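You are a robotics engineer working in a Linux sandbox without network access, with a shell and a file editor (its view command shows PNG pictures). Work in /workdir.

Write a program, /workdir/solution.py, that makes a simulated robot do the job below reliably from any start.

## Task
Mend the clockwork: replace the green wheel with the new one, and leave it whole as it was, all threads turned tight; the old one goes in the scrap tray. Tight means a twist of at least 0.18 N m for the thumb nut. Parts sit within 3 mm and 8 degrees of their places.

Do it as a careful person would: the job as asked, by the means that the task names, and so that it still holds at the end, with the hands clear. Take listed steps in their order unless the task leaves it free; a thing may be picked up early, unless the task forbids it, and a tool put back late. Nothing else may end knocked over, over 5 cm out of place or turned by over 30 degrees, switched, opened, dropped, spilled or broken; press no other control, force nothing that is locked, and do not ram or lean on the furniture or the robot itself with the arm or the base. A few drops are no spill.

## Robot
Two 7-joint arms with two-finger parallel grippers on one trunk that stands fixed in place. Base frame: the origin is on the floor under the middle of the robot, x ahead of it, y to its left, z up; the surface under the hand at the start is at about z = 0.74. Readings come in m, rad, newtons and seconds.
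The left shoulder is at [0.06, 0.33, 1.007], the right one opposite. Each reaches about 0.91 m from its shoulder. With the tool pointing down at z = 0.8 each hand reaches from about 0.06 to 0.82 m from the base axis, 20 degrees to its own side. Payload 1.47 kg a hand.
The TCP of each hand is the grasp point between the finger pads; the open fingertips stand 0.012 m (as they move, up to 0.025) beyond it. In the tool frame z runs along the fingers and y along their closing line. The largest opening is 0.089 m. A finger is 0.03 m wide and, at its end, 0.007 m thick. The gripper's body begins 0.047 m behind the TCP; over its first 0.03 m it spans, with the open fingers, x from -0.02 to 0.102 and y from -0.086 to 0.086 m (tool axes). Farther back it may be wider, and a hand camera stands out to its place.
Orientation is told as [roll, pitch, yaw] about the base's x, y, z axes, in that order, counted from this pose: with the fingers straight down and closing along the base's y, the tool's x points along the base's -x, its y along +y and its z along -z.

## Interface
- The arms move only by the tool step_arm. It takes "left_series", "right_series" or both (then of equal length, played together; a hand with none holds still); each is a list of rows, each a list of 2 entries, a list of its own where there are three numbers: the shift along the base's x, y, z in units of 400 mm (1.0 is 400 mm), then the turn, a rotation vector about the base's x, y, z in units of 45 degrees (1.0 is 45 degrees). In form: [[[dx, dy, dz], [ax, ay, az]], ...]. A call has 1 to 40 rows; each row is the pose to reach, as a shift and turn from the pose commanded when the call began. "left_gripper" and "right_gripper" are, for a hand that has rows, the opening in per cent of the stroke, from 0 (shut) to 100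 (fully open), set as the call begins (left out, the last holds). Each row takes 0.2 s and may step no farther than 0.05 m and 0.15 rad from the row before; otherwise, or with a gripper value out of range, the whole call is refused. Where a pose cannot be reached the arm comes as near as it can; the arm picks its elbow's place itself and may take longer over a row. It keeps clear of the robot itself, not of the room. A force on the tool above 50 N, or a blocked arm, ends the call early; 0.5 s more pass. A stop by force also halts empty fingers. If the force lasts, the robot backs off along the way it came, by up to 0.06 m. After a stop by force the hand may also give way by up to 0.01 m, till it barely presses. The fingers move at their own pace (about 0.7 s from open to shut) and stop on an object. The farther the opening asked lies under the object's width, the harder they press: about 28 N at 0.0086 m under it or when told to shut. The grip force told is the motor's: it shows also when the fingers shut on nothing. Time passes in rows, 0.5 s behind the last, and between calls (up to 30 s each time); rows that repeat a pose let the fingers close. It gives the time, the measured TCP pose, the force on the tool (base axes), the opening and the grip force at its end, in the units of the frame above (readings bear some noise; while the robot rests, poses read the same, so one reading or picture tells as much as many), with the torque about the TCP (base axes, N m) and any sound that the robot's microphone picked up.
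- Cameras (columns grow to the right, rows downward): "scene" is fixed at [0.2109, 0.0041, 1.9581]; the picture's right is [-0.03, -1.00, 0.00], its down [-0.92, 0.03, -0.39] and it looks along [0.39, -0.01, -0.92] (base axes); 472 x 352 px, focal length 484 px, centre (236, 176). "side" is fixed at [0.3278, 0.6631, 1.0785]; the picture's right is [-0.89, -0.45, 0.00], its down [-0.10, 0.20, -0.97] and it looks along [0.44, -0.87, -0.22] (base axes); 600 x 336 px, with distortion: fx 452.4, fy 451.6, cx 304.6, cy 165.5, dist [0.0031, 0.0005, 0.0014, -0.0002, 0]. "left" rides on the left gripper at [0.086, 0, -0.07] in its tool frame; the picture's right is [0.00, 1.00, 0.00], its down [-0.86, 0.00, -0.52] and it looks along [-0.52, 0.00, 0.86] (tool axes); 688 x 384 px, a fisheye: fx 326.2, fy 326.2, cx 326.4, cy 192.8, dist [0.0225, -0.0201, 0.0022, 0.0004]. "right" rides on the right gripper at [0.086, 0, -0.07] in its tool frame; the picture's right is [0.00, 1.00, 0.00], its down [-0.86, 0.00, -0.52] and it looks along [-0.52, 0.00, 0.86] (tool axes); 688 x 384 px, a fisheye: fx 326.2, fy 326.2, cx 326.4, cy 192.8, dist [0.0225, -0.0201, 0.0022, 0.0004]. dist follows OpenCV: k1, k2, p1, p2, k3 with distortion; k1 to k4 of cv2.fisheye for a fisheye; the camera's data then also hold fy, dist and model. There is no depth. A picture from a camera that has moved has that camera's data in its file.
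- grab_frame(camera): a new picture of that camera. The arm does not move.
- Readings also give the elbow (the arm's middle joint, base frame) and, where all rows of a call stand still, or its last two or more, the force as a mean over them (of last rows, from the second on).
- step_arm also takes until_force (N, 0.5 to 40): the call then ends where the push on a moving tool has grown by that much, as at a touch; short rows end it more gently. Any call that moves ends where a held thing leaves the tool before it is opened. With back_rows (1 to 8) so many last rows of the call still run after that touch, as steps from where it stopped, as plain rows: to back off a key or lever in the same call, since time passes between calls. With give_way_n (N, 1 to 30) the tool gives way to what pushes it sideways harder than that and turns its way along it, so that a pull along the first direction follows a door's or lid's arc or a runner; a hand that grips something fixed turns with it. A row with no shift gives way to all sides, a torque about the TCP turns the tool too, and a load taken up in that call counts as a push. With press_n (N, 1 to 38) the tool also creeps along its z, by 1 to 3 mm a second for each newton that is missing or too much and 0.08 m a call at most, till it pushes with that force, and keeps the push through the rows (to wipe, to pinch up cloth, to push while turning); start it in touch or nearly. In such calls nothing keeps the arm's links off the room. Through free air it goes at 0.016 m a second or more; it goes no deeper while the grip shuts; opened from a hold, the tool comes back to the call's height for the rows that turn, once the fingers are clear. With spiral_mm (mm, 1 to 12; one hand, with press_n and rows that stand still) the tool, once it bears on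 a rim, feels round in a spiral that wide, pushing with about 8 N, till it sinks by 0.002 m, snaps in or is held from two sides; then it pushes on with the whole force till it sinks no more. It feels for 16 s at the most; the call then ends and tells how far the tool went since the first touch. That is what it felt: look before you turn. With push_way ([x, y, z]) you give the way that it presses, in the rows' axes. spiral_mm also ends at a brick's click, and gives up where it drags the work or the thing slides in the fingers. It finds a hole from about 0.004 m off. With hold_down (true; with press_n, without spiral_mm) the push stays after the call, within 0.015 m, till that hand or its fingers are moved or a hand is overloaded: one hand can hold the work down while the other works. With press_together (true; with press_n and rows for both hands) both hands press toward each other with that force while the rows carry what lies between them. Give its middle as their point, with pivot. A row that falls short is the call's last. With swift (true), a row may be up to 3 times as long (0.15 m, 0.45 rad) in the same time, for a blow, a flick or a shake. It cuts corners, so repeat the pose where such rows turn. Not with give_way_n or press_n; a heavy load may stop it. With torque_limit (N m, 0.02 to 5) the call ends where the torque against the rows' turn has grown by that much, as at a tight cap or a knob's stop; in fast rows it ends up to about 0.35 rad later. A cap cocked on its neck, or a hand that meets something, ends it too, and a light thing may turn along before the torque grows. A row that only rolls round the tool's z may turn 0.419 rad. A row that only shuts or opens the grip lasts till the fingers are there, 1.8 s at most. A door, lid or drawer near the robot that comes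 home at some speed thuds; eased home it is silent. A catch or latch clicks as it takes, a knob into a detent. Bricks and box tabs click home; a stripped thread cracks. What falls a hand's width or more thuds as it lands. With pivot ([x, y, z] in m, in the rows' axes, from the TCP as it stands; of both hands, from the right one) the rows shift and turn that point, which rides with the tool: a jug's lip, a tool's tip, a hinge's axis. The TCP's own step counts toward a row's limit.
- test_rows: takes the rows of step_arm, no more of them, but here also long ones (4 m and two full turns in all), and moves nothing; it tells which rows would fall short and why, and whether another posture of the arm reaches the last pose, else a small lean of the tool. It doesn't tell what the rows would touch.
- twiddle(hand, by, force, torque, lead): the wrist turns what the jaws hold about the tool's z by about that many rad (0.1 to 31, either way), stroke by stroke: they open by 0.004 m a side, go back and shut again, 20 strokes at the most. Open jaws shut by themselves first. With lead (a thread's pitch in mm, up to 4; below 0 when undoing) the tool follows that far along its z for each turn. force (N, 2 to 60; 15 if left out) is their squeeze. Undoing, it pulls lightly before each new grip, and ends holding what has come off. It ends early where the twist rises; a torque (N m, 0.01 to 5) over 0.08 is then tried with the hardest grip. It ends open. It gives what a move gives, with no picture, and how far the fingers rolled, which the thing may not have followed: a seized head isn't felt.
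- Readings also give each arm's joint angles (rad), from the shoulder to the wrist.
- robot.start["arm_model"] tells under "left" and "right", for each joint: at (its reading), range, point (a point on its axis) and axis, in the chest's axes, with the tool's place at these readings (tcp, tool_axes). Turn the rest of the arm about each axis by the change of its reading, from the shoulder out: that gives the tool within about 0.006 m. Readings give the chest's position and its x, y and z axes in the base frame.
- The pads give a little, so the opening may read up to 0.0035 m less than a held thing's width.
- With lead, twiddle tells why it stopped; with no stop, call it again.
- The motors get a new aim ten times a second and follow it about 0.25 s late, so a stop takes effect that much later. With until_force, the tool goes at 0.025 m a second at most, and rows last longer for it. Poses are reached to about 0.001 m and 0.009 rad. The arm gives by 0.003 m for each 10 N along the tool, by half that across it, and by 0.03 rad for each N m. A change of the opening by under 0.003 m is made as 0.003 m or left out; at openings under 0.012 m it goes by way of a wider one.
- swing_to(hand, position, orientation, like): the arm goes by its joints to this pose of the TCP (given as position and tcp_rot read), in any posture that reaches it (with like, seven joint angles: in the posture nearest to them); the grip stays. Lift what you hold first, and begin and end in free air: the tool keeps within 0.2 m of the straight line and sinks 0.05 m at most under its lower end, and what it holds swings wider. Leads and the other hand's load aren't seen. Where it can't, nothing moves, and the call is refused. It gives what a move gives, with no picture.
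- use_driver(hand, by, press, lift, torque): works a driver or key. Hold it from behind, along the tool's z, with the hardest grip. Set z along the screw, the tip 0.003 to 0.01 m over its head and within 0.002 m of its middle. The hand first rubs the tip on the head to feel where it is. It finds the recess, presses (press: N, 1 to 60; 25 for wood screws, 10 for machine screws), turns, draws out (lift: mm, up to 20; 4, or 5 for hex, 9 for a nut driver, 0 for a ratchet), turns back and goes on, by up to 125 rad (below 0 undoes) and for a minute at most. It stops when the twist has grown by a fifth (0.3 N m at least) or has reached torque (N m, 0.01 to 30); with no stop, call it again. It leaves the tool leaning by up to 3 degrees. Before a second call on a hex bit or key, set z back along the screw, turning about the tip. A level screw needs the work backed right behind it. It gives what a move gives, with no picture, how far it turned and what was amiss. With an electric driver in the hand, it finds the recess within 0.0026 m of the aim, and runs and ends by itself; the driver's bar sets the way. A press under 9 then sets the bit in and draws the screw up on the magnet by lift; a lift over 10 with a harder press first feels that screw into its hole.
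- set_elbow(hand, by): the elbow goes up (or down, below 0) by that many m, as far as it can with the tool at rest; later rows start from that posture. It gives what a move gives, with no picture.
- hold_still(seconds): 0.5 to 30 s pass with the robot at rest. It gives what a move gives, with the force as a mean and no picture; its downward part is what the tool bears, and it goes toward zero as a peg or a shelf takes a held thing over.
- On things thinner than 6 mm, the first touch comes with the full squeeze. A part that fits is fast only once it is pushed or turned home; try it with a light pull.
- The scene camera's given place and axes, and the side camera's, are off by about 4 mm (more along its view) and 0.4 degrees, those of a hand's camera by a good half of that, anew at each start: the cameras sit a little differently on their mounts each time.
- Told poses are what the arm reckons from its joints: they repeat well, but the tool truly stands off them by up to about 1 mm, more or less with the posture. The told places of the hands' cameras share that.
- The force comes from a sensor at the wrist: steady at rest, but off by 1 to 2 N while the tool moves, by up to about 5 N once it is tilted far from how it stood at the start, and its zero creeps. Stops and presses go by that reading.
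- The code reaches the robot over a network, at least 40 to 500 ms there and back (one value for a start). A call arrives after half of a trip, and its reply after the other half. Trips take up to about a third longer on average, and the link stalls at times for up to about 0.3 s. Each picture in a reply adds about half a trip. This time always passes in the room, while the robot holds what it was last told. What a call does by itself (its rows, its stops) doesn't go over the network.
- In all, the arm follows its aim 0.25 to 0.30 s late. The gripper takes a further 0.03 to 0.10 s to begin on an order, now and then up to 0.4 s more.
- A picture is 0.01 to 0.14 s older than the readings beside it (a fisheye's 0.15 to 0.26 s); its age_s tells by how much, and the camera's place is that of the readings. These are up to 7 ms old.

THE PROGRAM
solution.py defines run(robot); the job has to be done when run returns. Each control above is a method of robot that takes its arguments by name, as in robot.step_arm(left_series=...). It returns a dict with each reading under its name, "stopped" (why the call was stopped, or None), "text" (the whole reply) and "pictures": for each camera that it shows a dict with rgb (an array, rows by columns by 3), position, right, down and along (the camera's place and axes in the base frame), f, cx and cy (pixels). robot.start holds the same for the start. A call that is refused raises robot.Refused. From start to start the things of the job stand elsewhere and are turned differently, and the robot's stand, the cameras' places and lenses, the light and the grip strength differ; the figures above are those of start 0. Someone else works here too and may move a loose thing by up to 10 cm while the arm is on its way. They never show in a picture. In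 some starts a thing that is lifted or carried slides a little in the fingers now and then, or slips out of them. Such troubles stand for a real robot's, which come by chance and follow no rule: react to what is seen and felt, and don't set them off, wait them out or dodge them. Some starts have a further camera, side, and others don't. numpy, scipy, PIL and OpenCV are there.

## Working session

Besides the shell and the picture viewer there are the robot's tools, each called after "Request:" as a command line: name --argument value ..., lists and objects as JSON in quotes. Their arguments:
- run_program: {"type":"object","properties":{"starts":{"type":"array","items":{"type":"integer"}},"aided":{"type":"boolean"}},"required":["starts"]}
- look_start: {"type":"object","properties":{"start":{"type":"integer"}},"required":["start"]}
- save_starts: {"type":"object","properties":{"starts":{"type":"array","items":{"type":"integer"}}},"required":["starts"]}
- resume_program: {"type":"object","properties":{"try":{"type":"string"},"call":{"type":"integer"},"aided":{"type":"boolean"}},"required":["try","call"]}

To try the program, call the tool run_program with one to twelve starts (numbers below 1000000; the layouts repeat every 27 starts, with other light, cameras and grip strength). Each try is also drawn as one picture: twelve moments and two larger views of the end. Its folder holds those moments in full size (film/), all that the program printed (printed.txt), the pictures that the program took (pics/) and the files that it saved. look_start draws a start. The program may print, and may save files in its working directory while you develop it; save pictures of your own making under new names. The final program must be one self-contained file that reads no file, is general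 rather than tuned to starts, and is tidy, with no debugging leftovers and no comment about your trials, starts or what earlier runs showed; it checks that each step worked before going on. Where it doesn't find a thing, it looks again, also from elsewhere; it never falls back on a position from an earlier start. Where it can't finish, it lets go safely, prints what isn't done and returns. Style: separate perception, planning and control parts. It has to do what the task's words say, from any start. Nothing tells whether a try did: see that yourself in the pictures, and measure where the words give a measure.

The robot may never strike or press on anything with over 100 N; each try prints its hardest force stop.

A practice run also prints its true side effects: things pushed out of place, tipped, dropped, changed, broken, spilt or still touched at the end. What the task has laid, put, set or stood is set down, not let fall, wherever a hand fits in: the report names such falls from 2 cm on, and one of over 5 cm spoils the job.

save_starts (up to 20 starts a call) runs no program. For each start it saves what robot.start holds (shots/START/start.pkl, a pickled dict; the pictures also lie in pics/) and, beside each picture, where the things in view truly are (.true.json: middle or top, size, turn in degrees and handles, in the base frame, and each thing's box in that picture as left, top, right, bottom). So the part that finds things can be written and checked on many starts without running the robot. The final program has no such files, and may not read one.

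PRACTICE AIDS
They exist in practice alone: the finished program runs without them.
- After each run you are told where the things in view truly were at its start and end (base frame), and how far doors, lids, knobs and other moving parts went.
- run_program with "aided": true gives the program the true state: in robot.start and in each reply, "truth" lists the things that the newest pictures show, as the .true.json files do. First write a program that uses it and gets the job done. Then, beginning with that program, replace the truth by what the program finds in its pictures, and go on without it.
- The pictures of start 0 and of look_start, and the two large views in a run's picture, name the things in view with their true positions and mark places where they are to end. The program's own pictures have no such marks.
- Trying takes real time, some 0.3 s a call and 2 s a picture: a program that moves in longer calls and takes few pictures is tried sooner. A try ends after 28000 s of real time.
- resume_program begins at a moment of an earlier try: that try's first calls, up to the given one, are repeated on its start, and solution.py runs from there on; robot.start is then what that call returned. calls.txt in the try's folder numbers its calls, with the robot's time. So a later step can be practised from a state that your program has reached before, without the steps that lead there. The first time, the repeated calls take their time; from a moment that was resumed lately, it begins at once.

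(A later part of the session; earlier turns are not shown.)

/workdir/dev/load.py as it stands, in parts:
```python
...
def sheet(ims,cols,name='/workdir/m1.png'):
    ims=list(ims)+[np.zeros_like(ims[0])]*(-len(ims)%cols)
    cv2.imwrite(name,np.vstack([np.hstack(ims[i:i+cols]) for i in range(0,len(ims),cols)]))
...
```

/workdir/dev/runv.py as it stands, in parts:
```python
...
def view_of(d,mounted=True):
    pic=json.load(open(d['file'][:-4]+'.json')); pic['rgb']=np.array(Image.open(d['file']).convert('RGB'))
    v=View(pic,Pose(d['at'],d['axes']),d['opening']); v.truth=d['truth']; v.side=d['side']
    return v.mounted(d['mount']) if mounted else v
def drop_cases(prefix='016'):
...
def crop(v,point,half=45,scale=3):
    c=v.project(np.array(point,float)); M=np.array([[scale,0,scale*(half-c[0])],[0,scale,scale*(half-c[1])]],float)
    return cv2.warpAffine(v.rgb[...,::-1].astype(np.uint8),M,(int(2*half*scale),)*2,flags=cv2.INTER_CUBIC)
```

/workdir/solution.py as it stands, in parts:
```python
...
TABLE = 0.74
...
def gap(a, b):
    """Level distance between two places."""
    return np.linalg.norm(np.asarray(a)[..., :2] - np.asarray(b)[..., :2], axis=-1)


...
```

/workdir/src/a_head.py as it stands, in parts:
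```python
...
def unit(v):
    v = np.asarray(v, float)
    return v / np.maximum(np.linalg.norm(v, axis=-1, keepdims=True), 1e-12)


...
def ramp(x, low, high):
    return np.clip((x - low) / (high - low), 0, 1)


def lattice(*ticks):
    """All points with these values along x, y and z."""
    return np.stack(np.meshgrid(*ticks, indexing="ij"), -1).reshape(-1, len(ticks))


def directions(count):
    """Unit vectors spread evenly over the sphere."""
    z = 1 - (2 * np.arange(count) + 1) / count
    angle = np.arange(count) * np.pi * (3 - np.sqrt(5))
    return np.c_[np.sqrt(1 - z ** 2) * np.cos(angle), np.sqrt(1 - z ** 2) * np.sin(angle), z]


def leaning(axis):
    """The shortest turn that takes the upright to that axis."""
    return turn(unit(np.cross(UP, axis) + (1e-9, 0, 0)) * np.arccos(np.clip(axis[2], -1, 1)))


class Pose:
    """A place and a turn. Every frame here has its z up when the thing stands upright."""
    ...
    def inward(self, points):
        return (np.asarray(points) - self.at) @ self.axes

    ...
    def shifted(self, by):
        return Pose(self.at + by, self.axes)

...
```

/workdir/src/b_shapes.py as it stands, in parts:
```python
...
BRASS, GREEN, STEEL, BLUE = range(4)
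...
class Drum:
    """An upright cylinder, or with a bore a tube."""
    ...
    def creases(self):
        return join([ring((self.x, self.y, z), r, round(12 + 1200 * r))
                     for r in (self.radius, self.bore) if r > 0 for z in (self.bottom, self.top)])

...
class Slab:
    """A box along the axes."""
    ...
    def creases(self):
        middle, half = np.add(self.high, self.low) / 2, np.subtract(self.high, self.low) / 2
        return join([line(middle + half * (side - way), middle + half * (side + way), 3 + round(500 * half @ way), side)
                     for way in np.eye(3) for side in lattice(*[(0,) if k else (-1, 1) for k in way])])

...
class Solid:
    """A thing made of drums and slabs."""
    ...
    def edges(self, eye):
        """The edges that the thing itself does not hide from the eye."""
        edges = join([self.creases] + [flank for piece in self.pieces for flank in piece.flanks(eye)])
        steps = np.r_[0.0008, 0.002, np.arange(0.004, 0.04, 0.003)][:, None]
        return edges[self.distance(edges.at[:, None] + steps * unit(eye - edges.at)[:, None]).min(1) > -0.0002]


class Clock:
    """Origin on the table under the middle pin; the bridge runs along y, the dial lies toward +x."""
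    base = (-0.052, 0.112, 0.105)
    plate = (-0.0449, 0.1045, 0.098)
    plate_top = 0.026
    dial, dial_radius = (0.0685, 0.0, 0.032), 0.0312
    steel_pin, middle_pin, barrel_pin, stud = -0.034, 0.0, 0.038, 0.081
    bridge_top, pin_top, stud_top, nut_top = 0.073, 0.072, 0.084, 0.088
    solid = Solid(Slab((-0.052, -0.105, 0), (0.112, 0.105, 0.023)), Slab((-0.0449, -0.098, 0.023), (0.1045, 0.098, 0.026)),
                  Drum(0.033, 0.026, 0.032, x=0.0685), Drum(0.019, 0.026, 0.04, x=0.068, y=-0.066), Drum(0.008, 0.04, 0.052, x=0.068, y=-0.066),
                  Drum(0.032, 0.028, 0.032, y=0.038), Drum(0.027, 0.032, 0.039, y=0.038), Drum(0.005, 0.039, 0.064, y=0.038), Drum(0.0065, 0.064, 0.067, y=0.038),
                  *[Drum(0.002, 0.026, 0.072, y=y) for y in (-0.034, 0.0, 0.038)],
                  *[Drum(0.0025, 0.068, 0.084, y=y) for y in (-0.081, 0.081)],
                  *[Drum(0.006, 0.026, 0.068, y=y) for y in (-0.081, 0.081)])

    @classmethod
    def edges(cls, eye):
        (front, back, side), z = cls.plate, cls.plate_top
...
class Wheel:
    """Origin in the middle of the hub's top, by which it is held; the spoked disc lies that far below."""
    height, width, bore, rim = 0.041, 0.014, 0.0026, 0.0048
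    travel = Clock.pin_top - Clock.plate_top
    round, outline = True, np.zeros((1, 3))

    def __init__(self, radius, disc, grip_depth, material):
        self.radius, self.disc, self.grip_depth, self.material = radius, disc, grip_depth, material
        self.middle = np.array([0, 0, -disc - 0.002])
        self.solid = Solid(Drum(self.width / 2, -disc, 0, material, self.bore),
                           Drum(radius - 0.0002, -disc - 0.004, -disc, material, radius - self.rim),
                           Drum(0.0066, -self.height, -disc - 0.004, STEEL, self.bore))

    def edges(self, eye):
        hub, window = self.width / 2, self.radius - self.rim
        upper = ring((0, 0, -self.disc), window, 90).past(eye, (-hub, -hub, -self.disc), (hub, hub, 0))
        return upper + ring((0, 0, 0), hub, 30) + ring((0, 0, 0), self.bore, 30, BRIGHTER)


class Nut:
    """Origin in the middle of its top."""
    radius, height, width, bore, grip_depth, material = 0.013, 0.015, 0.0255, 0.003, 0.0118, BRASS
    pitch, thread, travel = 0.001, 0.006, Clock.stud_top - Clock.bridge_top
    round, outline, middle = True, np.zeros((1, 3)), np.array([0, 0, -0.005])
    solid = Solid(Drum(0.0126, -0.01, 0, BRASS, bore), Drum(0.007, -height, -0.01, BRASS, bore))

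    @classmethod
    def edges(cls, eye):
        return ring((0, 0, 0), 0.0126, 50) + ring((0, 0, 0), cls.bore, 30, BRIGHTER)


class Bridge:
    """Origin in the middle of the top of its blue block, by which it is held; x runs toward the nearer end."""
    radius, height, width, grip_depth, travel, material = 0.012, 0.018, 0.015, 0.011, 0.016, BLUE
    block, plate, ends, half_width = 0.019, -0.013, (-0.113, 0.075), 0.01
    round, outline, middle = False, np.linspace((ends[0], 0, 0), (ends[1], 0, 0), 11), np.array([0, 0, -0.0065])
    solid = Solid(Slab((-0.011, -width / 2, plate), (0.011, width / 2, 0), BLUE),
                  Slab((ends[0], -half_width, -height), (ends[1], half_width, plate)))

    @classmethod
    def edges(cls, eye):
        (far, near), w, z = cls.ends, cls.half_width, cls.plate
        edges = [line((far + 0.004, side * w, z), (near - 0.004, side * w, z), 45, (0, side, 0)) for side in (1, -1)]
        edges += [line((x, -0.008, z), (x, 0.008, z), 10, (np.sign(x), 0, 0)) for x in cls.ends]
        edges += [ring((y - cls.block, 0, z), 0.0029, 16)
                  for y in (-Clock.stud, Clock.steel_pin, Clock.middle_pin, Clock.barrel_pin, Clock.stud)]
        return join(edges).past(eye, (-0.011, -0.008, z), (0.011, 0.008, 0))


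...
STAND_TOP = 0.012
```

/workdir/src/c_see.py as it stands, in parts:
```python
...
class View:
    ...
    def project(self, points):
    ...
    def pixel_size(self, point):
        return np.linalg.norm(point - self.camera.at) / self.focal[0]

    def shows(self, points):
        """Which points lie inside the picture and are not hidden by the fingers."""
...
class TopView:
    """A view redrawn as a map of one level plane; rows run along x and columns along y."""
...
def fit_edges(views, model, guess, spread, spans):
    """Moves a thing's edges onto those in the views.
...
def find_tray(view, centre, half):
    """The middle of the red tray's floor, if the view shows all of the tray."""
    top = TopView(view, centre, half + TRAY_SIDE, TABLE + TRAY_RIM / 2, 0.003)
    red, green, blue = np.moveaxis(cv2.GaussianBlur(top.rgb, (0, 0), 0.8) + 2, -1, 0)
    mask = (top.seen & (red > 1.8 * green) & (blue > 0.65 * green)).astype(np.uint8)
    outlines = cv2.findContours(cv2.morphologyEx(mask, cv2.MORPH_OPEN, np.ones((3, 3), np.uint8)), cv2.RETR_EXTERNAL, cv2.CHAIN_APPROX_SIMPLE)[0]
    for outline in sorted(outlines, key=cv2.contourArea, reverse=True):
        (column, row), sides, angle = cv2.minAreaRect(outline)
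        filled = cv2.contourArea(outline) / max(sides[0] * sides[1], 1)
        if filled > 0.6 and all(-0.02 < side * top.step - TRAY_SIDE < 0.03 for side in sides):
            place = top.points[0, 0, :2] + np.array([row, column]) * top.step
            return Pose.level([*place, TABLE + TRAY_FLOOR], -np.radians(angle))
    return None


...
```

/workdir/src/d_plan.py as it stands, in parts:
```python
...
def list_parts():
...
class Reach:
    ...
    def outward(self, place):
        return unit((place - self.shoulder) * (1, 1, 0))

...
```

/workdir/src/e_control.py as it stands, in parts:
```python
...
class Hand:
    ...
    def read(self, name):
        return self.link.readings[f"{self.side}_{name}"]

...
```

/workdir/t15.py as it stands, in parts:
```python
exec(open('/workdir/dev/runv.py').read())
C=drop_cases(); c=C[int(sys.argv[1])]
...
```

View /workdir/m1.png

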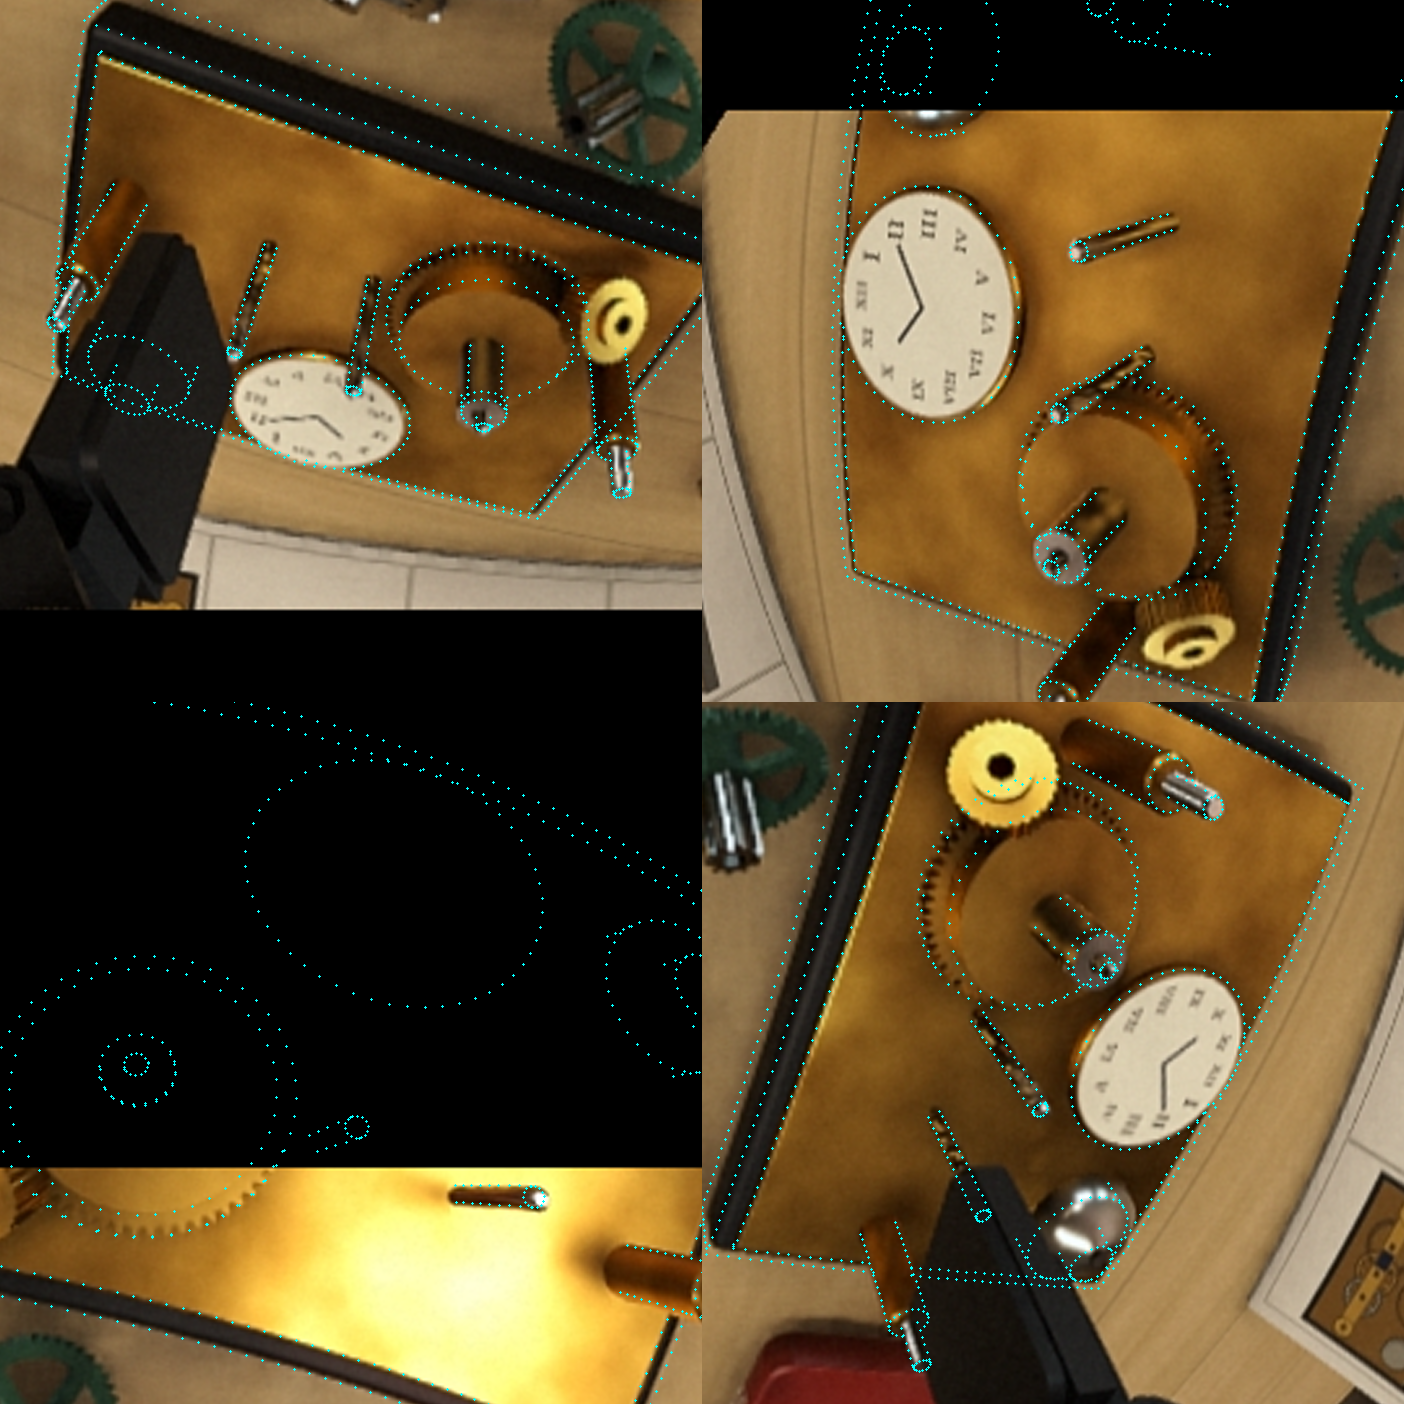

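```bash
cd /workdir; sed -i 's/Drum(0.019, 0.026, 0.04, x=0.068, y=-0.066), Drum(0.008, 0.04, 0.052, x=0.068, y=-0.066)/Drum(0.019, 0.026, 0.038, x=0.064, y=-0.065), Drum(0.01, 0.038, 0.047, x=0.064, y=-0.065)/' src/b_shapes.py
python3 - <<'E'
s=open('/workdir/src/b_shapes.py').read()
s=s.replace('''class Clock:
''','''class Scene:
    """The table and the solids that are known to stand on it, each with its pose."""

    def __init__(self, things):
        self.things = things

    def distance(self, points):
        return np.min([points[..., 2] - TABLE] + [solid.distance(pose.inward(points)) for solid, pose in self.things], axis=0)

    def hides(self, eye, points):
        steps = np.arange(0.004, 0.1, 0.003)[:, None]
        return self.distance(points[:, None] + steps * unit(eye - points)[:, None]).min(1) < 0


class Clock:
''')
s=s.replace('''    round, outline = True, np.zeros((1, 3))

    def __init__(self, radius''','''    round, outline, attitudes = True, np.zeros((1, 3)), [leaning(axis) for axis in directions(220)]

    def __init__(self, radius''')
s=s.replace('''    round, outline, middle = True, np.zeros((1, 3)), np.array([0, 0, -0.005])
''','''    round, outline, attitudes, middle = True, Wheel.outline, Wheel.attitudes, np.array([0, 0, -0.005])
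''')
open('/workdir/src/b_shapes.py','w').write(s)
E
cat > src/c_solid.py <<'E'
class Sight:
    """A view prepared for matching solids: where its edges run, and which material each pixel looks like."""

    def __init__(self, view, wood):
        self.view = view
        light = np.log(cv2.GaussianBlur(view.rgb, (0, 0), 0.8) / (wood * view.level) + 0.06).astype(np.float32)
        bluer, greener = light[..., 2] - light[..., :2].mean(2), light[..., 1] - light[..., 0]
        self.materials = np.stack([ramp(-bluer, 0.15, 0.45) * ramp(greener, -0.55, -0.4), ramp(greener, 0.25, 0.5),
                                   ramp(bluer, 0, 0.2) * ramp(greener, 0.45, 0.3), ramp(bluer, 0.5, 0.8)])
        layers = np.dstack([np.log(view.rgb + 0.25 * view.level), 0.7 * np.clip(bluer, -0.6, 0.6)])
        dy, dx = np.gradient(cv2.GaussianBlur(layers, (0, 0), 1.3), axis=(0, 1))
        energy = (dx ** 2 + dy ** 2).sum(2)
        self.directions = (((dx + 1j * dy) ** 2).sum(2) / (energy + 0.0012)).astype(np.complex64)
        self.busy = energy / (energy + 0.0012)

    def spots(self, points):
        return (self.view.project(points) @ (1, 1j)).astype(np.complex64)

    def cells(self, spots):
        return (spots.imag + 0.5).astype(np.int32) * self.busy.shape[1] + (spots.real + 0.5).astype(np.int32)

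    def sweep(self, shape, pose, shifts):
        """How well edges and materials agree with the picture, for the pose at each of these small shifts."""
        eye, middle = self.view.camera.at, pose.outward(shape.middle)
        edges, (core, materials) = shape.solid.edges(pose.inward(eye)), shape.solid.core
        count, spots = len(edges.at), self.spots(pose.outward(np.vstack([edges.at, core])))
        along = self.spots(pose.outward(edges.at + 0.0005 * edges.along)) - spots[:count]
        scales = (np.linalg.norm(middle - eye) / np.linalg.norm(middle + shifts - eye, axis=1)).astype(np.float32)
        cells = self.cells(self.spots(middle + shifts)[:, None] + scales[:, None] * (spots - self.spots(middle)))
        on_edge = -(self.directions.take(cells[:, :count], mode="clip") @ (along.conj() / (np.abs(along) + 1e-6)) ** 2).real / count
        return on_edge + 0.4 * self.materials.take(cells[:, count:] + materials * self.busy.size, mode="clip").mean(1)

    def tally(self, shape, pose, scene):
        """The same agreement for one pose, over what is in sight only, and the share that is in sight."""
        eye = self.view.camera.at
        edges, (core, materials) = shape.solid.edges(pose.inward(eye)), shape.solid.core
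        points, core = pose.outward(edges.at), pose.outward(core)
        seen, core_seen = (self.view.shows(at) & ~scene.hides(eye, at) for at in (points, core))
        if not (seen.any() and core_seen.any()):
            return 0.0, 0.0
        along = self.spots(points + 0.0005 * edges.along @ pose.axes.T) - self.spots(points)
        on_edge = -(self.directions.take(self.cells(self.spots(points)), mode="clip") * (along.conj() / (np.abs(along) + 1e-6)) ** 2).real
        alike = self.materials.take(self.cells(self.spots(core)) + materials * self.busy.size, mode="clip")
        return on_edge[seen].mean() + 0.4 * alike[core_seen].mean(), seen.mean()


class Survey:
    """Several views of one spot, in which parts are looked for however they lie."""
    SHIFTS = lattice(*[0.0022 * np.arange(-3, 4)] * 3)

    def __init__(self, views, scene, wood):
        self.sights, self.scene = [Sight(view, wood) for view in views], scene

    def score(self, shape, pose):
        """How well the pictures bear out a pose; less where it lies inside other things or hangs in the air."""
        agreement, share = np.array([sight.tally(shape, pose, self.scene) for sight in self.sights]).T
        lowest = self.scene.distance(pose.outward(shape.solid.creases.at)).min()
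        return agreement @ share / (share.sum() + 0.4) - 60 * max(-0.002 - lowest, 0) - 20 * max(lowest - STAND_TOP - 0.003, 0)

    def likely_places(self, shape, centre, half):
        """Where a busy patch of the part's material shows in all pictures that can see the place."""
        places = lattice(*[np.arange(-half, half, 0.004)] * 2, np.arange(0.005, 0.1, 0.004)) + (*centre[:2], TABLE)
        room = self.scene.distance(places)
        places = places[(room > 0.003) & (room < shape.radius + STAND_TOP + 0.004)]
        total, count = 0, 0
        for sight in self.sights:
            blur = shape.radius / 2 / sight.view.pixel_size(np.array([*centre[:2], TABLE]))
            patch = cv2.GaussianBlur(sight.materials[shape.material] * sight.busy, (0, 0), blur)
            seen = sight.view.shows(places)
            total, count = total + seen * np.log(patch.take(sight.cells(sight.spots(places)), mode="clip") + 0.01), count + seen
        promise = (count >= 2) * np.exp(total / np.maximum(count, 1)) * np.minimum(count, 3) / 3
        while promise.max() > 0.03:
            best = promise.argmax()
            yield places[best], promise[best]
            promise[np.abs(places - places[best]).max(1) < 0.009] = 0

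    def guesses(self, shape, place):
        """The poses near a place that agree best with the pictures, each in a clearly different attitude."""
        probes = place + 0.8 * shape.radius * directions(20)
        weights = [(sight.view.shows(probes) & ~self.scene.hides(sight.view.camera.at, probes)).mean() for sight in self.sights]
        witnesses = [(sight, weight) for sight, weight in zip(self.sights, weights) if weight > 0.4]
        if len(witnesses) < 2:
            return []
        poses = [Pose(place, axes) @ Pose(-shape.middle) for axes in shape.attitudes]
        scores = np.array([sum(weight * sight.sweep(shape, pose, self.SHIFTS) for sight, weight in witnesses) for pose in poses])
        scores /= sum(weight for _, weight in witnesses)
        found = []
        for k in np.argsort(-scores.max(1)):
            if all(poses[k].axes[:, 2] @ pose.axes[:, 2] < 0.85 for _, pose in found):
                found.append((scores[k].max(), poses[k].shifted(self.SHIFTS[scores[k].argmax()])))
        return found[:5]

    def refine(self, shape, pose):
        spread = (0.002, 0.002, 0.002, 0.1, 0.1, 0 if shape.round else 0.1)
        pose = fit_edges([sight.view for sight in self.sights], shape.solid.edges, pose, spread, (4, 3, 2, 1.5)).pose
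        return self.score(shape, pose), pose
E
sed -i 's/TRAY_SIDE/Tray.side/g; s/TRAY_RIM/Tray.rim/g; s/TRAY_FLOOR/Tray.floor/g' src/c_see.py src/d_plan.py
cat > dev/cases.py <<'E'
exec(open('/workdir/dev/runv.py').read())
import time
from multiprocessing import Pool
def wood_colour(views,clock):
    tops=[TopView(v,clock.at,0.22,TABLE,0.006) for v in views]
    return np.median(np.vstack([t.rgb[t.seen]/t.level for t in tops]),axis=0)
C=drop_cases(); ORDER=[p.name for p in list_parts()]
def setup(i):
    c=C[i]; vs=[view_of(d) for d in c['ds']]; parts=list_parts(); k=ORDER.index(c['name'])
    clock=c['clock']
    things=[(Clock.solid,clock)]+[(p.shape.solid,clock@p.seat) for p in parts[k+1:5]]
    return c,parts[k].shape,vs,Scene(things),wood_colour(vs,clock)
def centre_of(sh,p): return p.outward((0,0,-sh.height/2)) if sh.round else p.outward((-0.019,0,-0.009))
E
cat > t17.py <<'E'
exec(open('/workdir/dev/cases.py').read())
def work(i):
    c,sh,vs,scene,wood=setup(i); S=Survey(vs,scene,wood); t0=time.time()
    T=np.array(c['t']['centre']); out='%d %s %s T%d d%.0f:'%(i,c['run'][9:],c['name'][:5],c['t']['tilt'],1e3*gap(T,c['place']))
    for k,(p,pr) in enumerate(S.likely_places(sh,c['place'],0.14)):
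        if k==0: out+=' top %.2f'%pr
        if np.abs(p-T).max()<0.009 or k>60: break
    out+=' rank %d pr%.2f off%.0f %.1fs |'%(k,pr,1e3*np.abs(p-T).max(),time.time()-t0)
    R=sorted([(*S.refine(sh,g),s) for s,g in S.guesses(sh,T)],key=lambda r:-r[0])
    for sc,p,s in R[:3]: out+=' %.2f(%.2f) %.0fmm %d;'%(sc,s,1e3*np.linalg.norm(centre_of(sh,p)-T),np.degrees(p.tilt))
    return out+' %.1fs'%(time.time()-t0)
idx=[i for i,c in enumerate(C) if c['name']!='bridge' and c['t'] and i not in(19,20,21,53,54)]
with Pool(2) as P:
    for s in P.imap(work,idx): print(s,flush=True)
E
export OMP_NUM_THREADS=1; python3 t17.py
```

```text
0 18 left  T90 d83: top 0.60 rank 1 pr0.58 off2 0.2s | 0.70(0.73) 1mm 89; 0.63(0.70) 5mm 123; 0.61(0.68) 1mm 36; 1.1s
1 18 right T90 d99: top 0.66 rank 0 pr0.66 off4 0.2s | 0.83(0.86) 2mm 84; 0.69(0.74) 5mm 152; 0.64(0.74) 8mm 47; 1.1s
2 18 steel T60 d175: top 0.47 rank 61 pr0.27 off284 0.4s | 0.59(0.55) 1mm 59; 0.06(0.46) 8mm 149; -0.00(0.46) 16mm 118; 1.7s
3 18 green T47 d32: top 0.37 rank 0 pr0.37 off3 0.3s | 0.78(0.67) 0mm 46; 0.55(0.61) 1mm 135; 0.28(0.39) 4mm 79; 2.0s
4 18 new w T48 d156: top 0.50 rank 61 pr0.37 off180 0.4s | 0.63(0.63) 2mm 48; 0.33(0.45) 5mm 140; 0.26(0.39) 6mm 80; 1.4s
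7 2 steel T0 d2: top 0.47 rank 2 pr0.46 off4 0.3s | 0.81(0.75) 1mm 0; 0.65(0.70) 15mm 171; 0.54(0.56) 9mm 148; 1.8s
8 2 green T48 d42: top 0.38 rank 0 pr0.38 off3 0.3s | 0.78(0.65) 2mm 48; 0.55(0.61) 2mm 135; 0.18(0.34) 2mm 28; 1.9s
9 2 new w T139 d63: top 0.47 rank 61 pr0.33 off15 0.5s | 0.83(0.79) 1mm 138; 0.67(0.65) 3mm 41; 0.51(0.53) 2mm 38; 2.2s
16 21 left  T90 d94: top 0.63 rank 0 pr0.63 off1 0.2s | 0.79(0.85) 0mm 88; 0.65(0.74) 5mm 19; 0.64(0.74) 5mm 13; 0.8s
17 21 right T0 d1: top 0.69 rank 11 pr0.61 off9 0.2s | 1.10(1.16) 0mm 0; 1.02(0.77) 1mm 7; 0.84(0.86) 3mm 24; 1.0s
22 22 left  T180 d45: top 0.66 rank 0 pr0.66 off2 0.2s | 1.09(1.16) 2mm 179; 1.03(1.02) 2mm 16; 1.02(1.06) 3mm 18; 1.0s
23 22 right T180 d28: top 0.66 rank 0 pr0.66 off2 0.2s | 1.07(1.12) 1mm 179; 1.02(1.04) 2mm 12; 1.02(1.04) 2mm 13; 1.0s
25 22 steel T60 d29: top 0.47 rank 0 pr0.47 off7 0.3s | 0.65(0.59) 1mm 60; 0.35(0.37) 4mm 76; 0.32(0.37) 3mm 152; 1.9s
26 22 green T138 d101: top 0.33 rank 6 pr0.26 off3 0.3s | 0.69(0.69) 1mm 137; 0.42(0.38) 4mm 41; -0.23(0.33) 6mm 76; 1.5s
27 22 new w T48 d15: top 0.59 rank 7 pr0.45 off6 0.3s | 0.71(0.69) 1mm 47; 0.58(0.59) 3mm 132; 0.43(0.47) 6mm 170; 1.9s
31 23 steel T60 d26: top 0.51 rank 0 pr0.51 off7 0.2s | 0.67(0.66) 1mm 59; 0.32(0.38) 4mm 150; 0.31(0.38) 2mm 153; 1.8s
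39 25 left  T137 d32: top 0.66 rank 7 pr0.56 off8 0.2s | 0.95(0.89) 1mm 141; 0.83(0.88) 2mm 23; 0.80(0.72) 4mm 31; 1.0s
40 25 right T180 d53: top 0.65 rank 0 pr0.65 off2 0.2s | 1.09(1.16) 2mm 178; 1.07(1.06) 2mm 12; 1.03(1.01) 2mm 23; 1.0s
42 25 steel T50 d17: top 0.42 rank 3 pr0.37 off3 0.3s | 0.58(0.53) 1mm 49; 0.44(0.43) 15mm 126; 0.35(0.39) 7mm 73; 1.8s
43 25 green T139 d43: top 0.24 rank 1 pr0.23 off6 0.3s | 0.66(0.67) 1mm 138; 0.58(0.58) 3mm 40; 0.48(0.50) 2mm 167; 1.8s
44 25 new w T47 d148: top 0.57 rank 61 pr0.39 off165 0.5s | 0.67(0.71) 1mm 45; 0.65(0.71) 4mm 132; 0.48(0.56) 10mm 140; 1.6s
50 5 left  T0 d1: top 0.67 rank 21 pr0.54 off9 0.2s | 1.11(0.94) 1mm 1; 1.10(1.11) 1mm 0; 0.80(0.74) 3mm 20; 1.1s
51 5 right T0 d1: top 0.63 rank 14 pr0.53 off9 0.3s | 1.08(1.05) 1mm 0; 1.08(0.87) 1mm 1; 0.80(0.74) 2mm 25; 1.0s
55 5 new w T47 d74: top 0.53 rank 61 pr0.42 off88 0.5s | 0.60(0.67) 1mm 46; 0.43(0.48) 2mm 138; -0.19(0.30) 3mm 104; 2.2s
```

```bash
cd /workdir; cat > t18.py <<'E'
exec(open('/workdir/dev/cases.py').read())
D=[];ims=[]
for i in (0,1,16,22,23,39,40):
    c,sh,vs,scene,wood=setup(i); S=Survey(vs,scene,wood); T=np.array(c['t']['centre'])
    sc,p=max([S.refine(sh,g) for s,g in S.guesses(sh,T)],key=lambda r:r[0]); D.append((S,p,T))
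    print(i,(centre_of(sh,p)-T)*1e3,(p.outward(sh.solid.creases.at)[:,2].min()-TABLE)*1e3)
    if i in(0,1,16,22,39):
      for v in vs:
        s=4.5;h=38; im=crop(v,T,half=h,scale=s); cc=v.project(T)
        for q in v.project(p.outward(sh.solid.edges(p.inward(v.camera.at)).at)): cv2.circle(im,tuple((((q-cc)+h)*s).astype(int)),1,(255,255,0),-1)
        ims.append(im)
sheet(ims,4)
for kn in (0.009,0.01,0.011,0.012):
  for co in (0.006,0.0065,0.007,0.0075):
    class N(Nut): solid=Solid(Drum(0.0126,-kn,0,BRASS,0.003),Drum(co,-0.015,-kn,BRASS,0.003))
    r=np.array([S.refine(N,p)[0] for S,p,T in D]); print(kn,co,r,'%.3f'%r.mean())
E
python3 t18.py
```

```text
0 [ 0.57  0.03 -0.2 ] 0.20293378424274255
1 [ 0.24 -1.46 -0.95] -0.6442579399189574
16 [ 0.17 -0.18  0.17] 0.5441103728357488
22 [0.98 0.08 1.28] 0.6655973369130708
23 [0.65 0.16 1.17] 0.5271104086610467
39 [-0.61  0.31 -0.03] 26.232815968174283
40 [0.43 0.46 1.36] 0.6116448693797016
0.009 0.006 [0.58 0.75 0.7  1.02 1.02 0.87 1.04] 0.856
0.009 0.0065 [0.61 0.76 0.7  1.07 1.05 0.9  1.07] 0.880
0.009 0.007 [0.6  0.77 0.7  1.09 1.07 0.91 1.08] 0.888
0.009 0.0075 [0.6  0.76 0.7  1.09 1.06 0.92 1.07] 0.886
0.01 0.006 [0.73 0.83 0.78 1.04 1.02 0.93 1.04] 0.910
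0.01 0.0065 [0.71 0.84 0.79 1.08 1.05 0.95 1.07] 0.927
0.01 0.007 [0.7  0.82 0.79 1.09 1.07 0.96 1.08] 0.930
0.01 0.0075 [0.69 0.83 0.79 1.09 1.07 0.96 1.08] 0.929
0.011 0.006 [0.75 0.86 0.81 1.04 1.03 0.95 1.05] 0.927
0.011 0.0065 [0.75 0.86 0.81 1.07 1.05 0.97 1.07] 0.940
0.011 0.007 [0.77 0.88 0.81 1.09 1.07 0.97 1.08] 0.952
0.011 0.0075 [0.74 0.89 0.81 1.09 1.06 0.97 1.07] 0.947
0.012 0.006 [0.77 0.85 0.78 1.04 1.02 0.92 1.05] 0.920
0.012 0.0065 [0.77 0.85 0.77 1.06 1.04 0.95 1.06] 0.929
0.012 0.007 [0.78 0.85 0.78 1.08 1.05 0.96 1.08] 0.940
0.012 0.0075 [0.74 0.86 0.79 1.08 1.05 0.95 1.07] 0.934
```

View /workdir/m1.png

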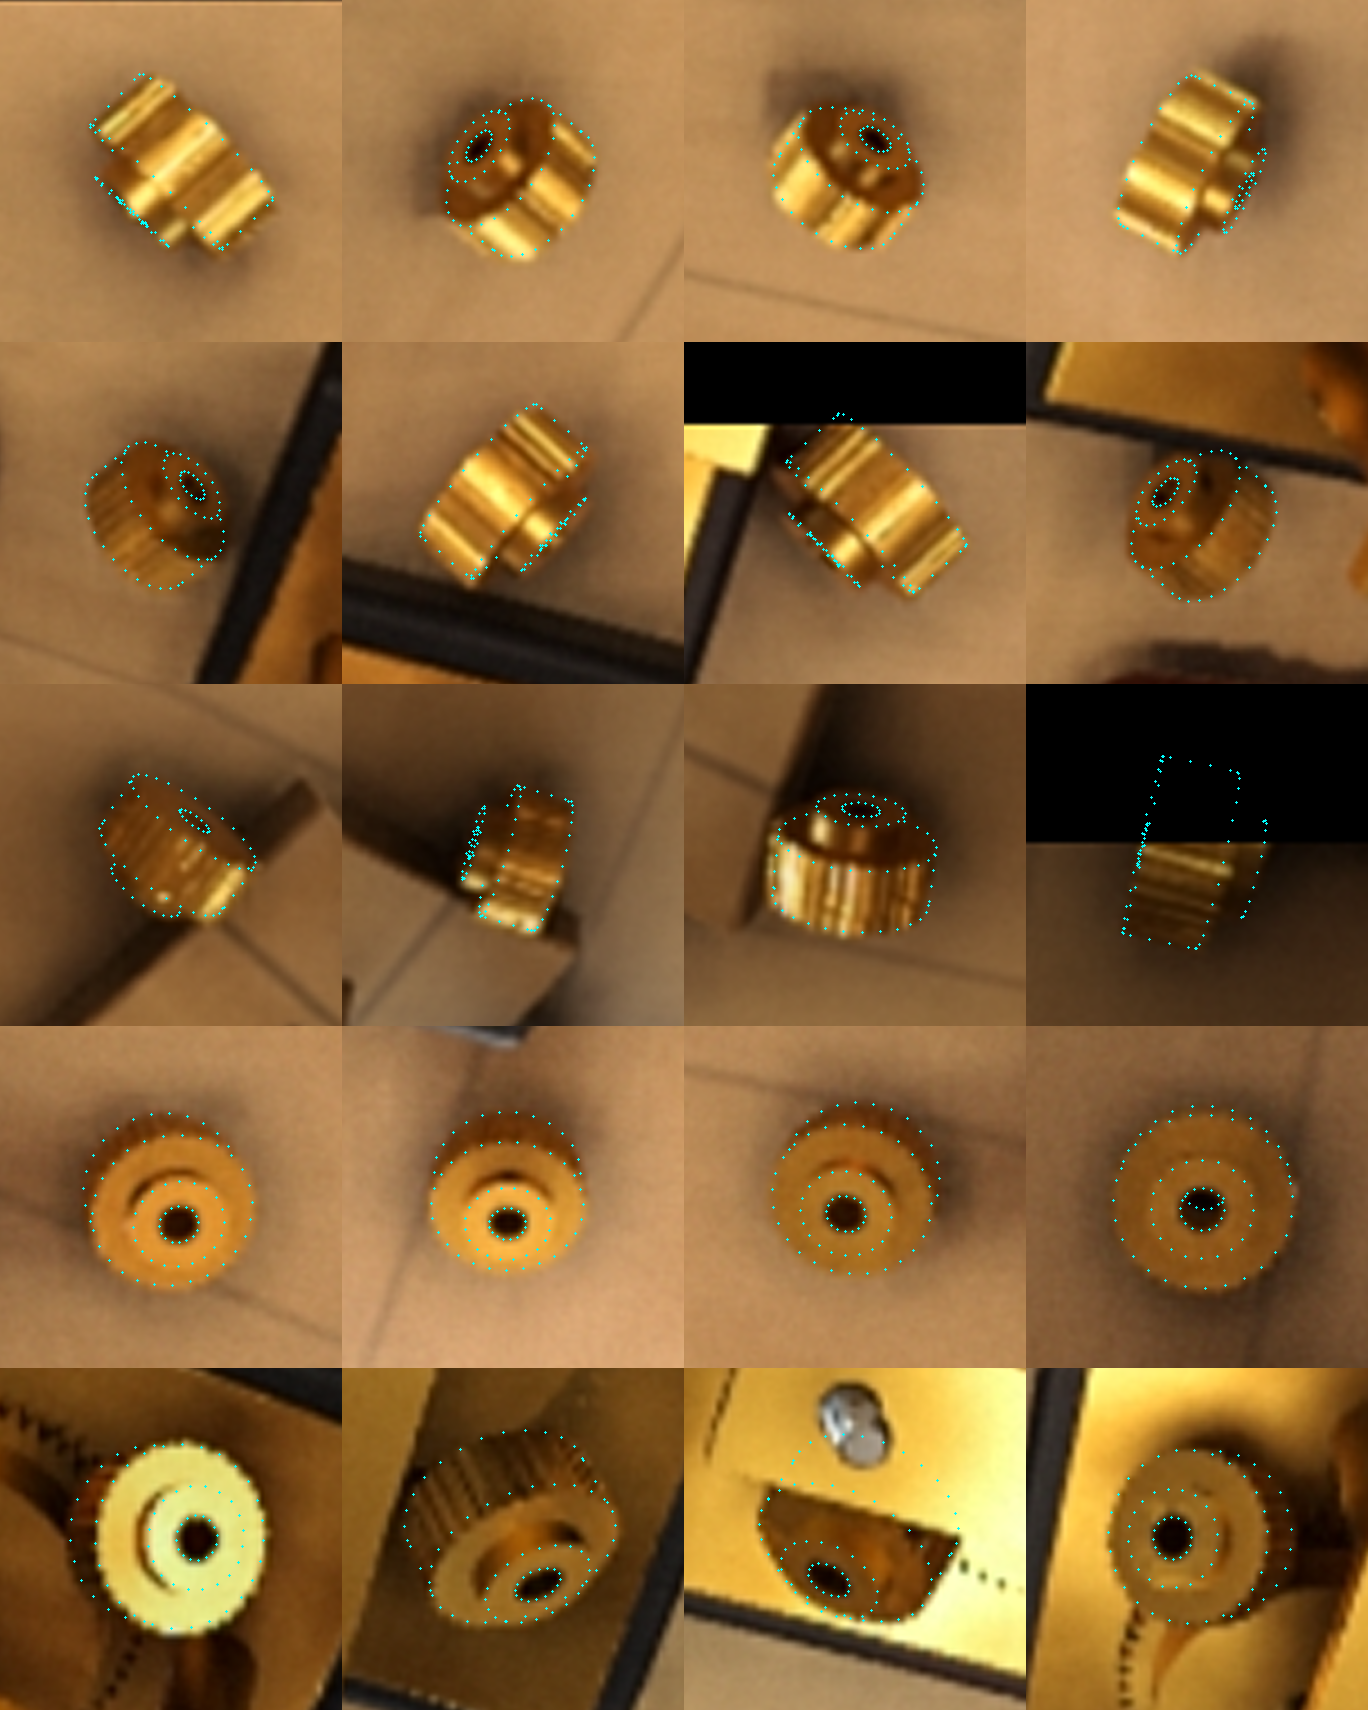

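```bash
cd /workdir; python3 - <<'E'
s=open('/workdir/src/b_shapes.py').read()
s=s.replace("Drum(0.0126, -0.01, 0, BRASS, bore), Drum(0.007, -height, -0.01, BRASS, bore)","Drum(0.0126, -0.011, 0, BRASS, bore), Drum(0.007, -height, -0.011, BRASS, bore)")
s=s.replace("np.array([0, 0, -0.005])","np.array([0, 0, -0.0055])")
s=s.replace('''    solid = Solid(Slab((-0.011, -width''','''    attitudes = Rotation.from_euler("xyz", lattice((0, 103, 180, -103), range(-24, 25, 8), range(0, 360, 6)), degrees=True).as_matrix()
    solid = Solid(Slab((-0.011, -width''')
open('/workdir/src/b_shapes.py','w').write(s)
s=open('/workdir/src/c_solid.py').read()
s=s.replace('''    def __init__(self, view, wood):
        self.view = view
''','''    def __init__(self, view, wood, scene):
        self.view, self.scene = view, scene
''')
s=s.replace('''        self.busy = energy / (energy + 0.0012)
''','''        self.busy = energy / (energy + 0.0012)
        for solid, pose in scene.things:
            known = pose.outward(solid.edges(pose.inward(view.camera.at)).at)
            for pixel in np.round(view.project(known[view.shows(known)])).astype(int):
                cv2.circle(self.busy, pixel.tolist(), 4, 0, -1)
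''')
s=s.replace("def tally(self, shape, pose, scene):","def tally(self, shape, pose):").replace("~scene.hides(eye, at)","~self.scene.hides(eye, at)").replace("sight.tally(shape, pose, self.scene)","sight.tally(shape, pose)").replace("Sight(view, wood) for","Sight(view, wood, scene) for")
s=s.replace("60 * max(-0.002 - lowest, 0)","80 * max(-0.0012 - lowest, 0)")
s=s.replace("    SHIFTS = lattice(*[0.0022 * np.arange(-3, 4)] * 3)\n","")
s=s.replace("        poses = [Pose(place, axes)","        shifts = lattice(*[np.linspace(-0.0066, 0.0066, 7) if shape.round else np.linspace(-0.003, 0.003, 3)] * 3)\n        poses = [Pose(place, axes)").replace("self.SHIFTS","shifts")
s=s.replace('''            if all(poses[k].axes[:, 2] @ pose.axes[:, 2] < 0.85 for _, pose in found):
''','''            if len(found) < 5 and all(poses[k].axes[:, 2] @ pose.axes[:, 2] < 0.85 or not shape.round for _, pose in found):
''')
s=s.replace("pose, spread, (4, 3, 2, 1.5))","pose, spread, (4, 3, 2, 1.5) if shape.round else (12, 8, 5, 3, 2))")
s=s.replace("yield places[best], promise[best]","yield places[best]").replace("max(1) < 0.009] = 0","max(1) < 0.009] = 0")
s+='''
    def best_near(self, shape, place):
        return max((self.refine(shape, guess) for _, guess in self.guesses(shape, place)), key=lambda found: found[0], default=(0, None))
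'''
open('/workdir/src/c_solid.py','w').write(s)
E
cat > t19.py <<'E'
exec(open('/workdir/dev/cases.py').read())
from itertools import islice
def work(i):
    c,sh,vs,scene,wood=setup(i); S=Survey(vs,scene,wood); t0=time.time()
    T=np.array(c['t']['centre']) if c['t'] else None
    out='%d %s %s T%s d%s:'%(i,c['run'][9:],c['name'][:5],c['t'] and c['t']['tilt'],c['t'] and int(1e3*gap(T,c['place'])))
    R=[]
    for k,p in enumerate(islice(S.likely_places(sh,c['place'],0.18),20 if sh.round else 2)):
        sc,pose=S.best_near(sh,p)
        if pose is not None: R.append((sc,k,pose))
    R.sort(key=lambda r:-r[0]); D=[]
    for r in R:
        if all(np.linalg.norm(centre_of(sh,r[2])-centre_of(sh,d[2]))>0.012 for d in D): D.append(r)
    for sc,k,p in D[:3]: out+=' %.2f #%d %s %d;'%(sc,k,'%.0fmm'%(1e3*np.linalg.norm(centre_of(sh,p)-T)) if T is not None else np.round(c['clock'].inward(centre_of(sh,p))*1e3).astype(int),np.degrees(p.tilt))
    return out+' %.1fs'%(time.time()-t0),(i,[(sc,p.at,p.axes) for sc,k,p in D[:3]])
idx=[int(a) for a in sys.argv[1:]] or [i for i,c in enumerate(C) if i not in(19,20,21,53,54)]
RR={}
with Pool(2) as P:
    for s,r in P.imap(work,idx): print(s,flush=True); RR[r[0]]=r[1]
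if len(idx)>20: pickle.dump(RR,open('poses.pkl','wb'))
E
export OMP_NUM_THREADS=1; timeout 570 python3 t19.py
```

```text
0 18 left  T90 d82: 0.76 #0 1mm 91; 0.61 #18 137mm 58; 0.60 #14 136mm 69; 17.1s
1 18 right T90 d98: 0.90 #0 1mm 90; 0.80 #2 217mm 91; 0.52 #15 120mm 119; 15.9s
2 18 steel T60 d174: 0.58 #7 1mm 59; 0.41 #11 17mm 62; 0.40 #14 279mm 135; 25.8s
3 18 green T47 d31: 0.78 #2 0mm 46; 0.32 #4 17mm 158; 0.31 #13 13mm 54; 33.5s
4 18 new w T48 d156: 0.64 #3 2mm 48; 0.42 #2 14mm 42; 0.36 #0 230mm 175; 27.3s
5 2 left  TNone dNone: 1.07 #10 [-70  65   8] 178; 0.64 #14 [  2 173  28] 49; 0.63 #13 [-13 183  28] 53; 14.5s
6 2 right TNone dNone: 0.95 #3 [-70  64   7] 177; 0.58 #12 [86 38 34] 42; 0.58 #8 [-27  22  67] 108; 16.8s
7 2 steel T0 d1: 0.81 #0 1mm 0; 0.40 #18 15mm 54; 0.32 #15 93mm 79; 32.1s
8 2 green T48 d42: 0.77 #0 2mm 47; 0.39 #14 14mm 64; 0.29 #5 13mm 148; 34.0s
9 2 new w T139 d63: 0.83 #13 1mm 138; 0.36 #6 133mm 82; 0.35 #16 122mm 97; 34.7s
10 20 left  TNone dNone: 1.00 #11 [-67  52   8] 177; 0.63 #7 [-27  14  49] 134; 0.60 #5 [-18  49  56] 100; 15.8s
11 20 right TNone dNone: 1.00 #3 [-67  51  10] 177; 0.87 #0 [-106  -86   14] 90; 0.56 #17 [ 38 -35  40] 48; 16.9s
12 20 bridg TNone dNone: 0.85 #1 [-131    6    9] 0; 8.5s
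13 20 steel TNone dNone: 0.84 #1 [-122  -37   26] 0; 33.4s
14 20 green TNone dNone: 0.82 #1 [-33   9  47] 0; 0.42 #8 [-32   5  60] 172; 0.35 #19 [-45  14  51] 38; 36.1s
15 20 new w TNone dNone: 0.70 #0 [-52 126  19] 47; 0.33 #18 [-57 119  41] 137; -0.01 #16 [-71 131  21] 101; 34.7s
16 21 left  T90 d93: 0.82 #0 0mm 89; 0.59 #3 59mm 53; 0.53 #8 13mm 127; 14.1s
17 21 right T0 d0: 0.58 #14 148mm 53; 0.58 #6 112mm 47; 0.53 #16 33mm 62; 15.9s
18 21 bridg T18 d18: 0.72 #1 12mm 162; 10.8s
22 22 left  T180 d45: 1.09 #0 1mm 179; 0.58 #9 96mm 127; 0.56 #8 100mm 53; 15.3s
23 22 right T180 d28: 1.07 #4 1mm 178; 0.56 #17 107mm 104; 0.55 #12 147mm 66; 17.2s
24 22 bridg T103 d22: 0.88 #0 0mm 103; 11.0s
25 22 steel T60 d28: 0.69 #1 2mm 61; 0.50 #17 85mm 7; 0.30 #12 22mm 76; 34.5s
26 22 green T138 d101: 0.67 #0 3mm 137; 0.31 #17 16mm 119; 0.23 #19 26mm 95; 32.0s
27 22 new w T48 d14: 0.71 #0 1mm 47; 0.52 #17 165mm 45; 0.35 #12 15mm 162; 34.9s
28 23 left  TNone dNone: 0.99 #18 [-74  13   8] 179; 0.59 #0 [-61 191  23] 48; 0.55 #10 [-57 201  11] 48; 13.7s
29 23 right TNone dNone: 1.12 #0 [-75  12   8] 179; 0.80 #4 [ -52 -125   13] 90; 0.62 #12 [-44 -17  40] 89; 16.1s
30 23 bridg T0 d109: 0.90 #0 2mm 0; 11.0s
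31 23 steel T60 d25: 0.68 #2 1mm 59; 0.61 #12 161mm 137; 0.57 #8 161mm 130; 30.7s
32 23 green TNone dNone: 0.78 #0 [-114    7   21] 36; 0.36 #14 [-121    6   34] 156; -0.06 #15 [-126    8   15] 173; 32.9s
33 24 left  TNone dNone: 1.03 #11 [-157   77    8] 12; 0.72 #5 [ 73 199  25] 49; 0.71 #8 [ 81 209  13] 43; 14.4s
34 24 right TNone dNone: 0.85 #9 [-157   76   10] 175; 0.62 #18 [56 31 45] 62; 0.58 #8 [ 85 -42  39] 89; 15.7s
35 24 bridg TNone dNone: 0.66 #1 [-126   39   40] 163; 11.3s
36 24 steel TNone dNone: 0.37 #0 [-95  -9  40] 120; 0.37 #12 [-112    2   22] 70; 0.37 #3 [-104  -14   31] 117; 33.0s
37 24 green TNone dNone: 0.49 #0 [-77  14  48] 0; 0.31 #3 [-92  16  32] 121; 0.30 #12 [-75  22  30] 138; 35.7s
38 24 new w TNone dNone: 0.45 #12 [-123   37   23] 115; 0.42 #11 [-88  44  33] 104; 0.39 #18 [-80  53  37] 102; 36.3s
39 25 left  T137 d31: 0.96 #16 0mm 138; 0.60 #3 185mm 51; 0.59 #15 172mm 47; 14.4s
40 25 right T180 d53: 1.09 #1 1mm 179; 0.59 #10 151mm 47; 0.56 #12 132mm 64; 16.0s
41 25 bridg T0 d64: 0.89 #0 1mm 0; 10.8s
42 25 steel T50 d17: 0.59 #3 1mm 50; 0.49 #11 166mm 89; 0.37 #4 15mm 154; 32.3s
43 25 green T139 d43: 0.77 #3 0mm 139; 0.37 #18 14mm 24; 0.32 #12 13mm 34; 35.5s
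44 25 new w T47 d148: 0.68 #0 1mm 46; 0.46 #7 17mm 133; 0.37 #11 180mm 127; 28.6s
45 3 left  TNone dNone: 1.04 #2 [-70  83   8] 178; 0.55 #3 [-116  125   15] 52; 0.53 #8 [-136  138   25] 137; 16.2s
46 3 right TNone dNone: 1.18 #2 [-87 -72   8] 4; 0.88 #1 [-70  82   9] 177; 0.69 #3 [-67  71  19] 178; 16.2s
47 3 steel TNone dNone: 0.78 #12 [-219 -123   16] 57; 0.60 #6 [-208 -109   36] 149; 0.45 #11 [-231 -110   21] 49; 28.2s
48 3 green TNone dNone: 0.80 #0 [-31  15  47] 0; 0.33 #6 [-31  16  67] 154; -0.47 #8 [-29   4  29] 34; 35.0s
49 3 new w TNone dNone: 0.42 #15 [-83  55  23] 122; 0.36 #11 [16 22 63] 119; 0.35 #14 [ 9 38 47] 30; 29.5s
50 5 left  T0 d1: 0.54 #12 120mm 162; 0.52 #10 96mm 154; 0.50 #4 104mm 60; 15.4s
```

```bash
cd /workdir; cat > t20.py <<'E'
exec(open('/workdir/dev/cases.py').read())
ims=[]
for i in (18,35,33,38,49):
    c,sh,vs,scene,wood=setup(i)
    for v in vs[:4:1][:3]:
        ims.append(cv2.resize(v.rgb[...,::-1].astype(np.uint8),None,fx=0.75,fy=0.75,interpolation=cv2.INTER_AREA))
sheet(ims,3)
E
python3 t20.py
```

```text
(no output)
```

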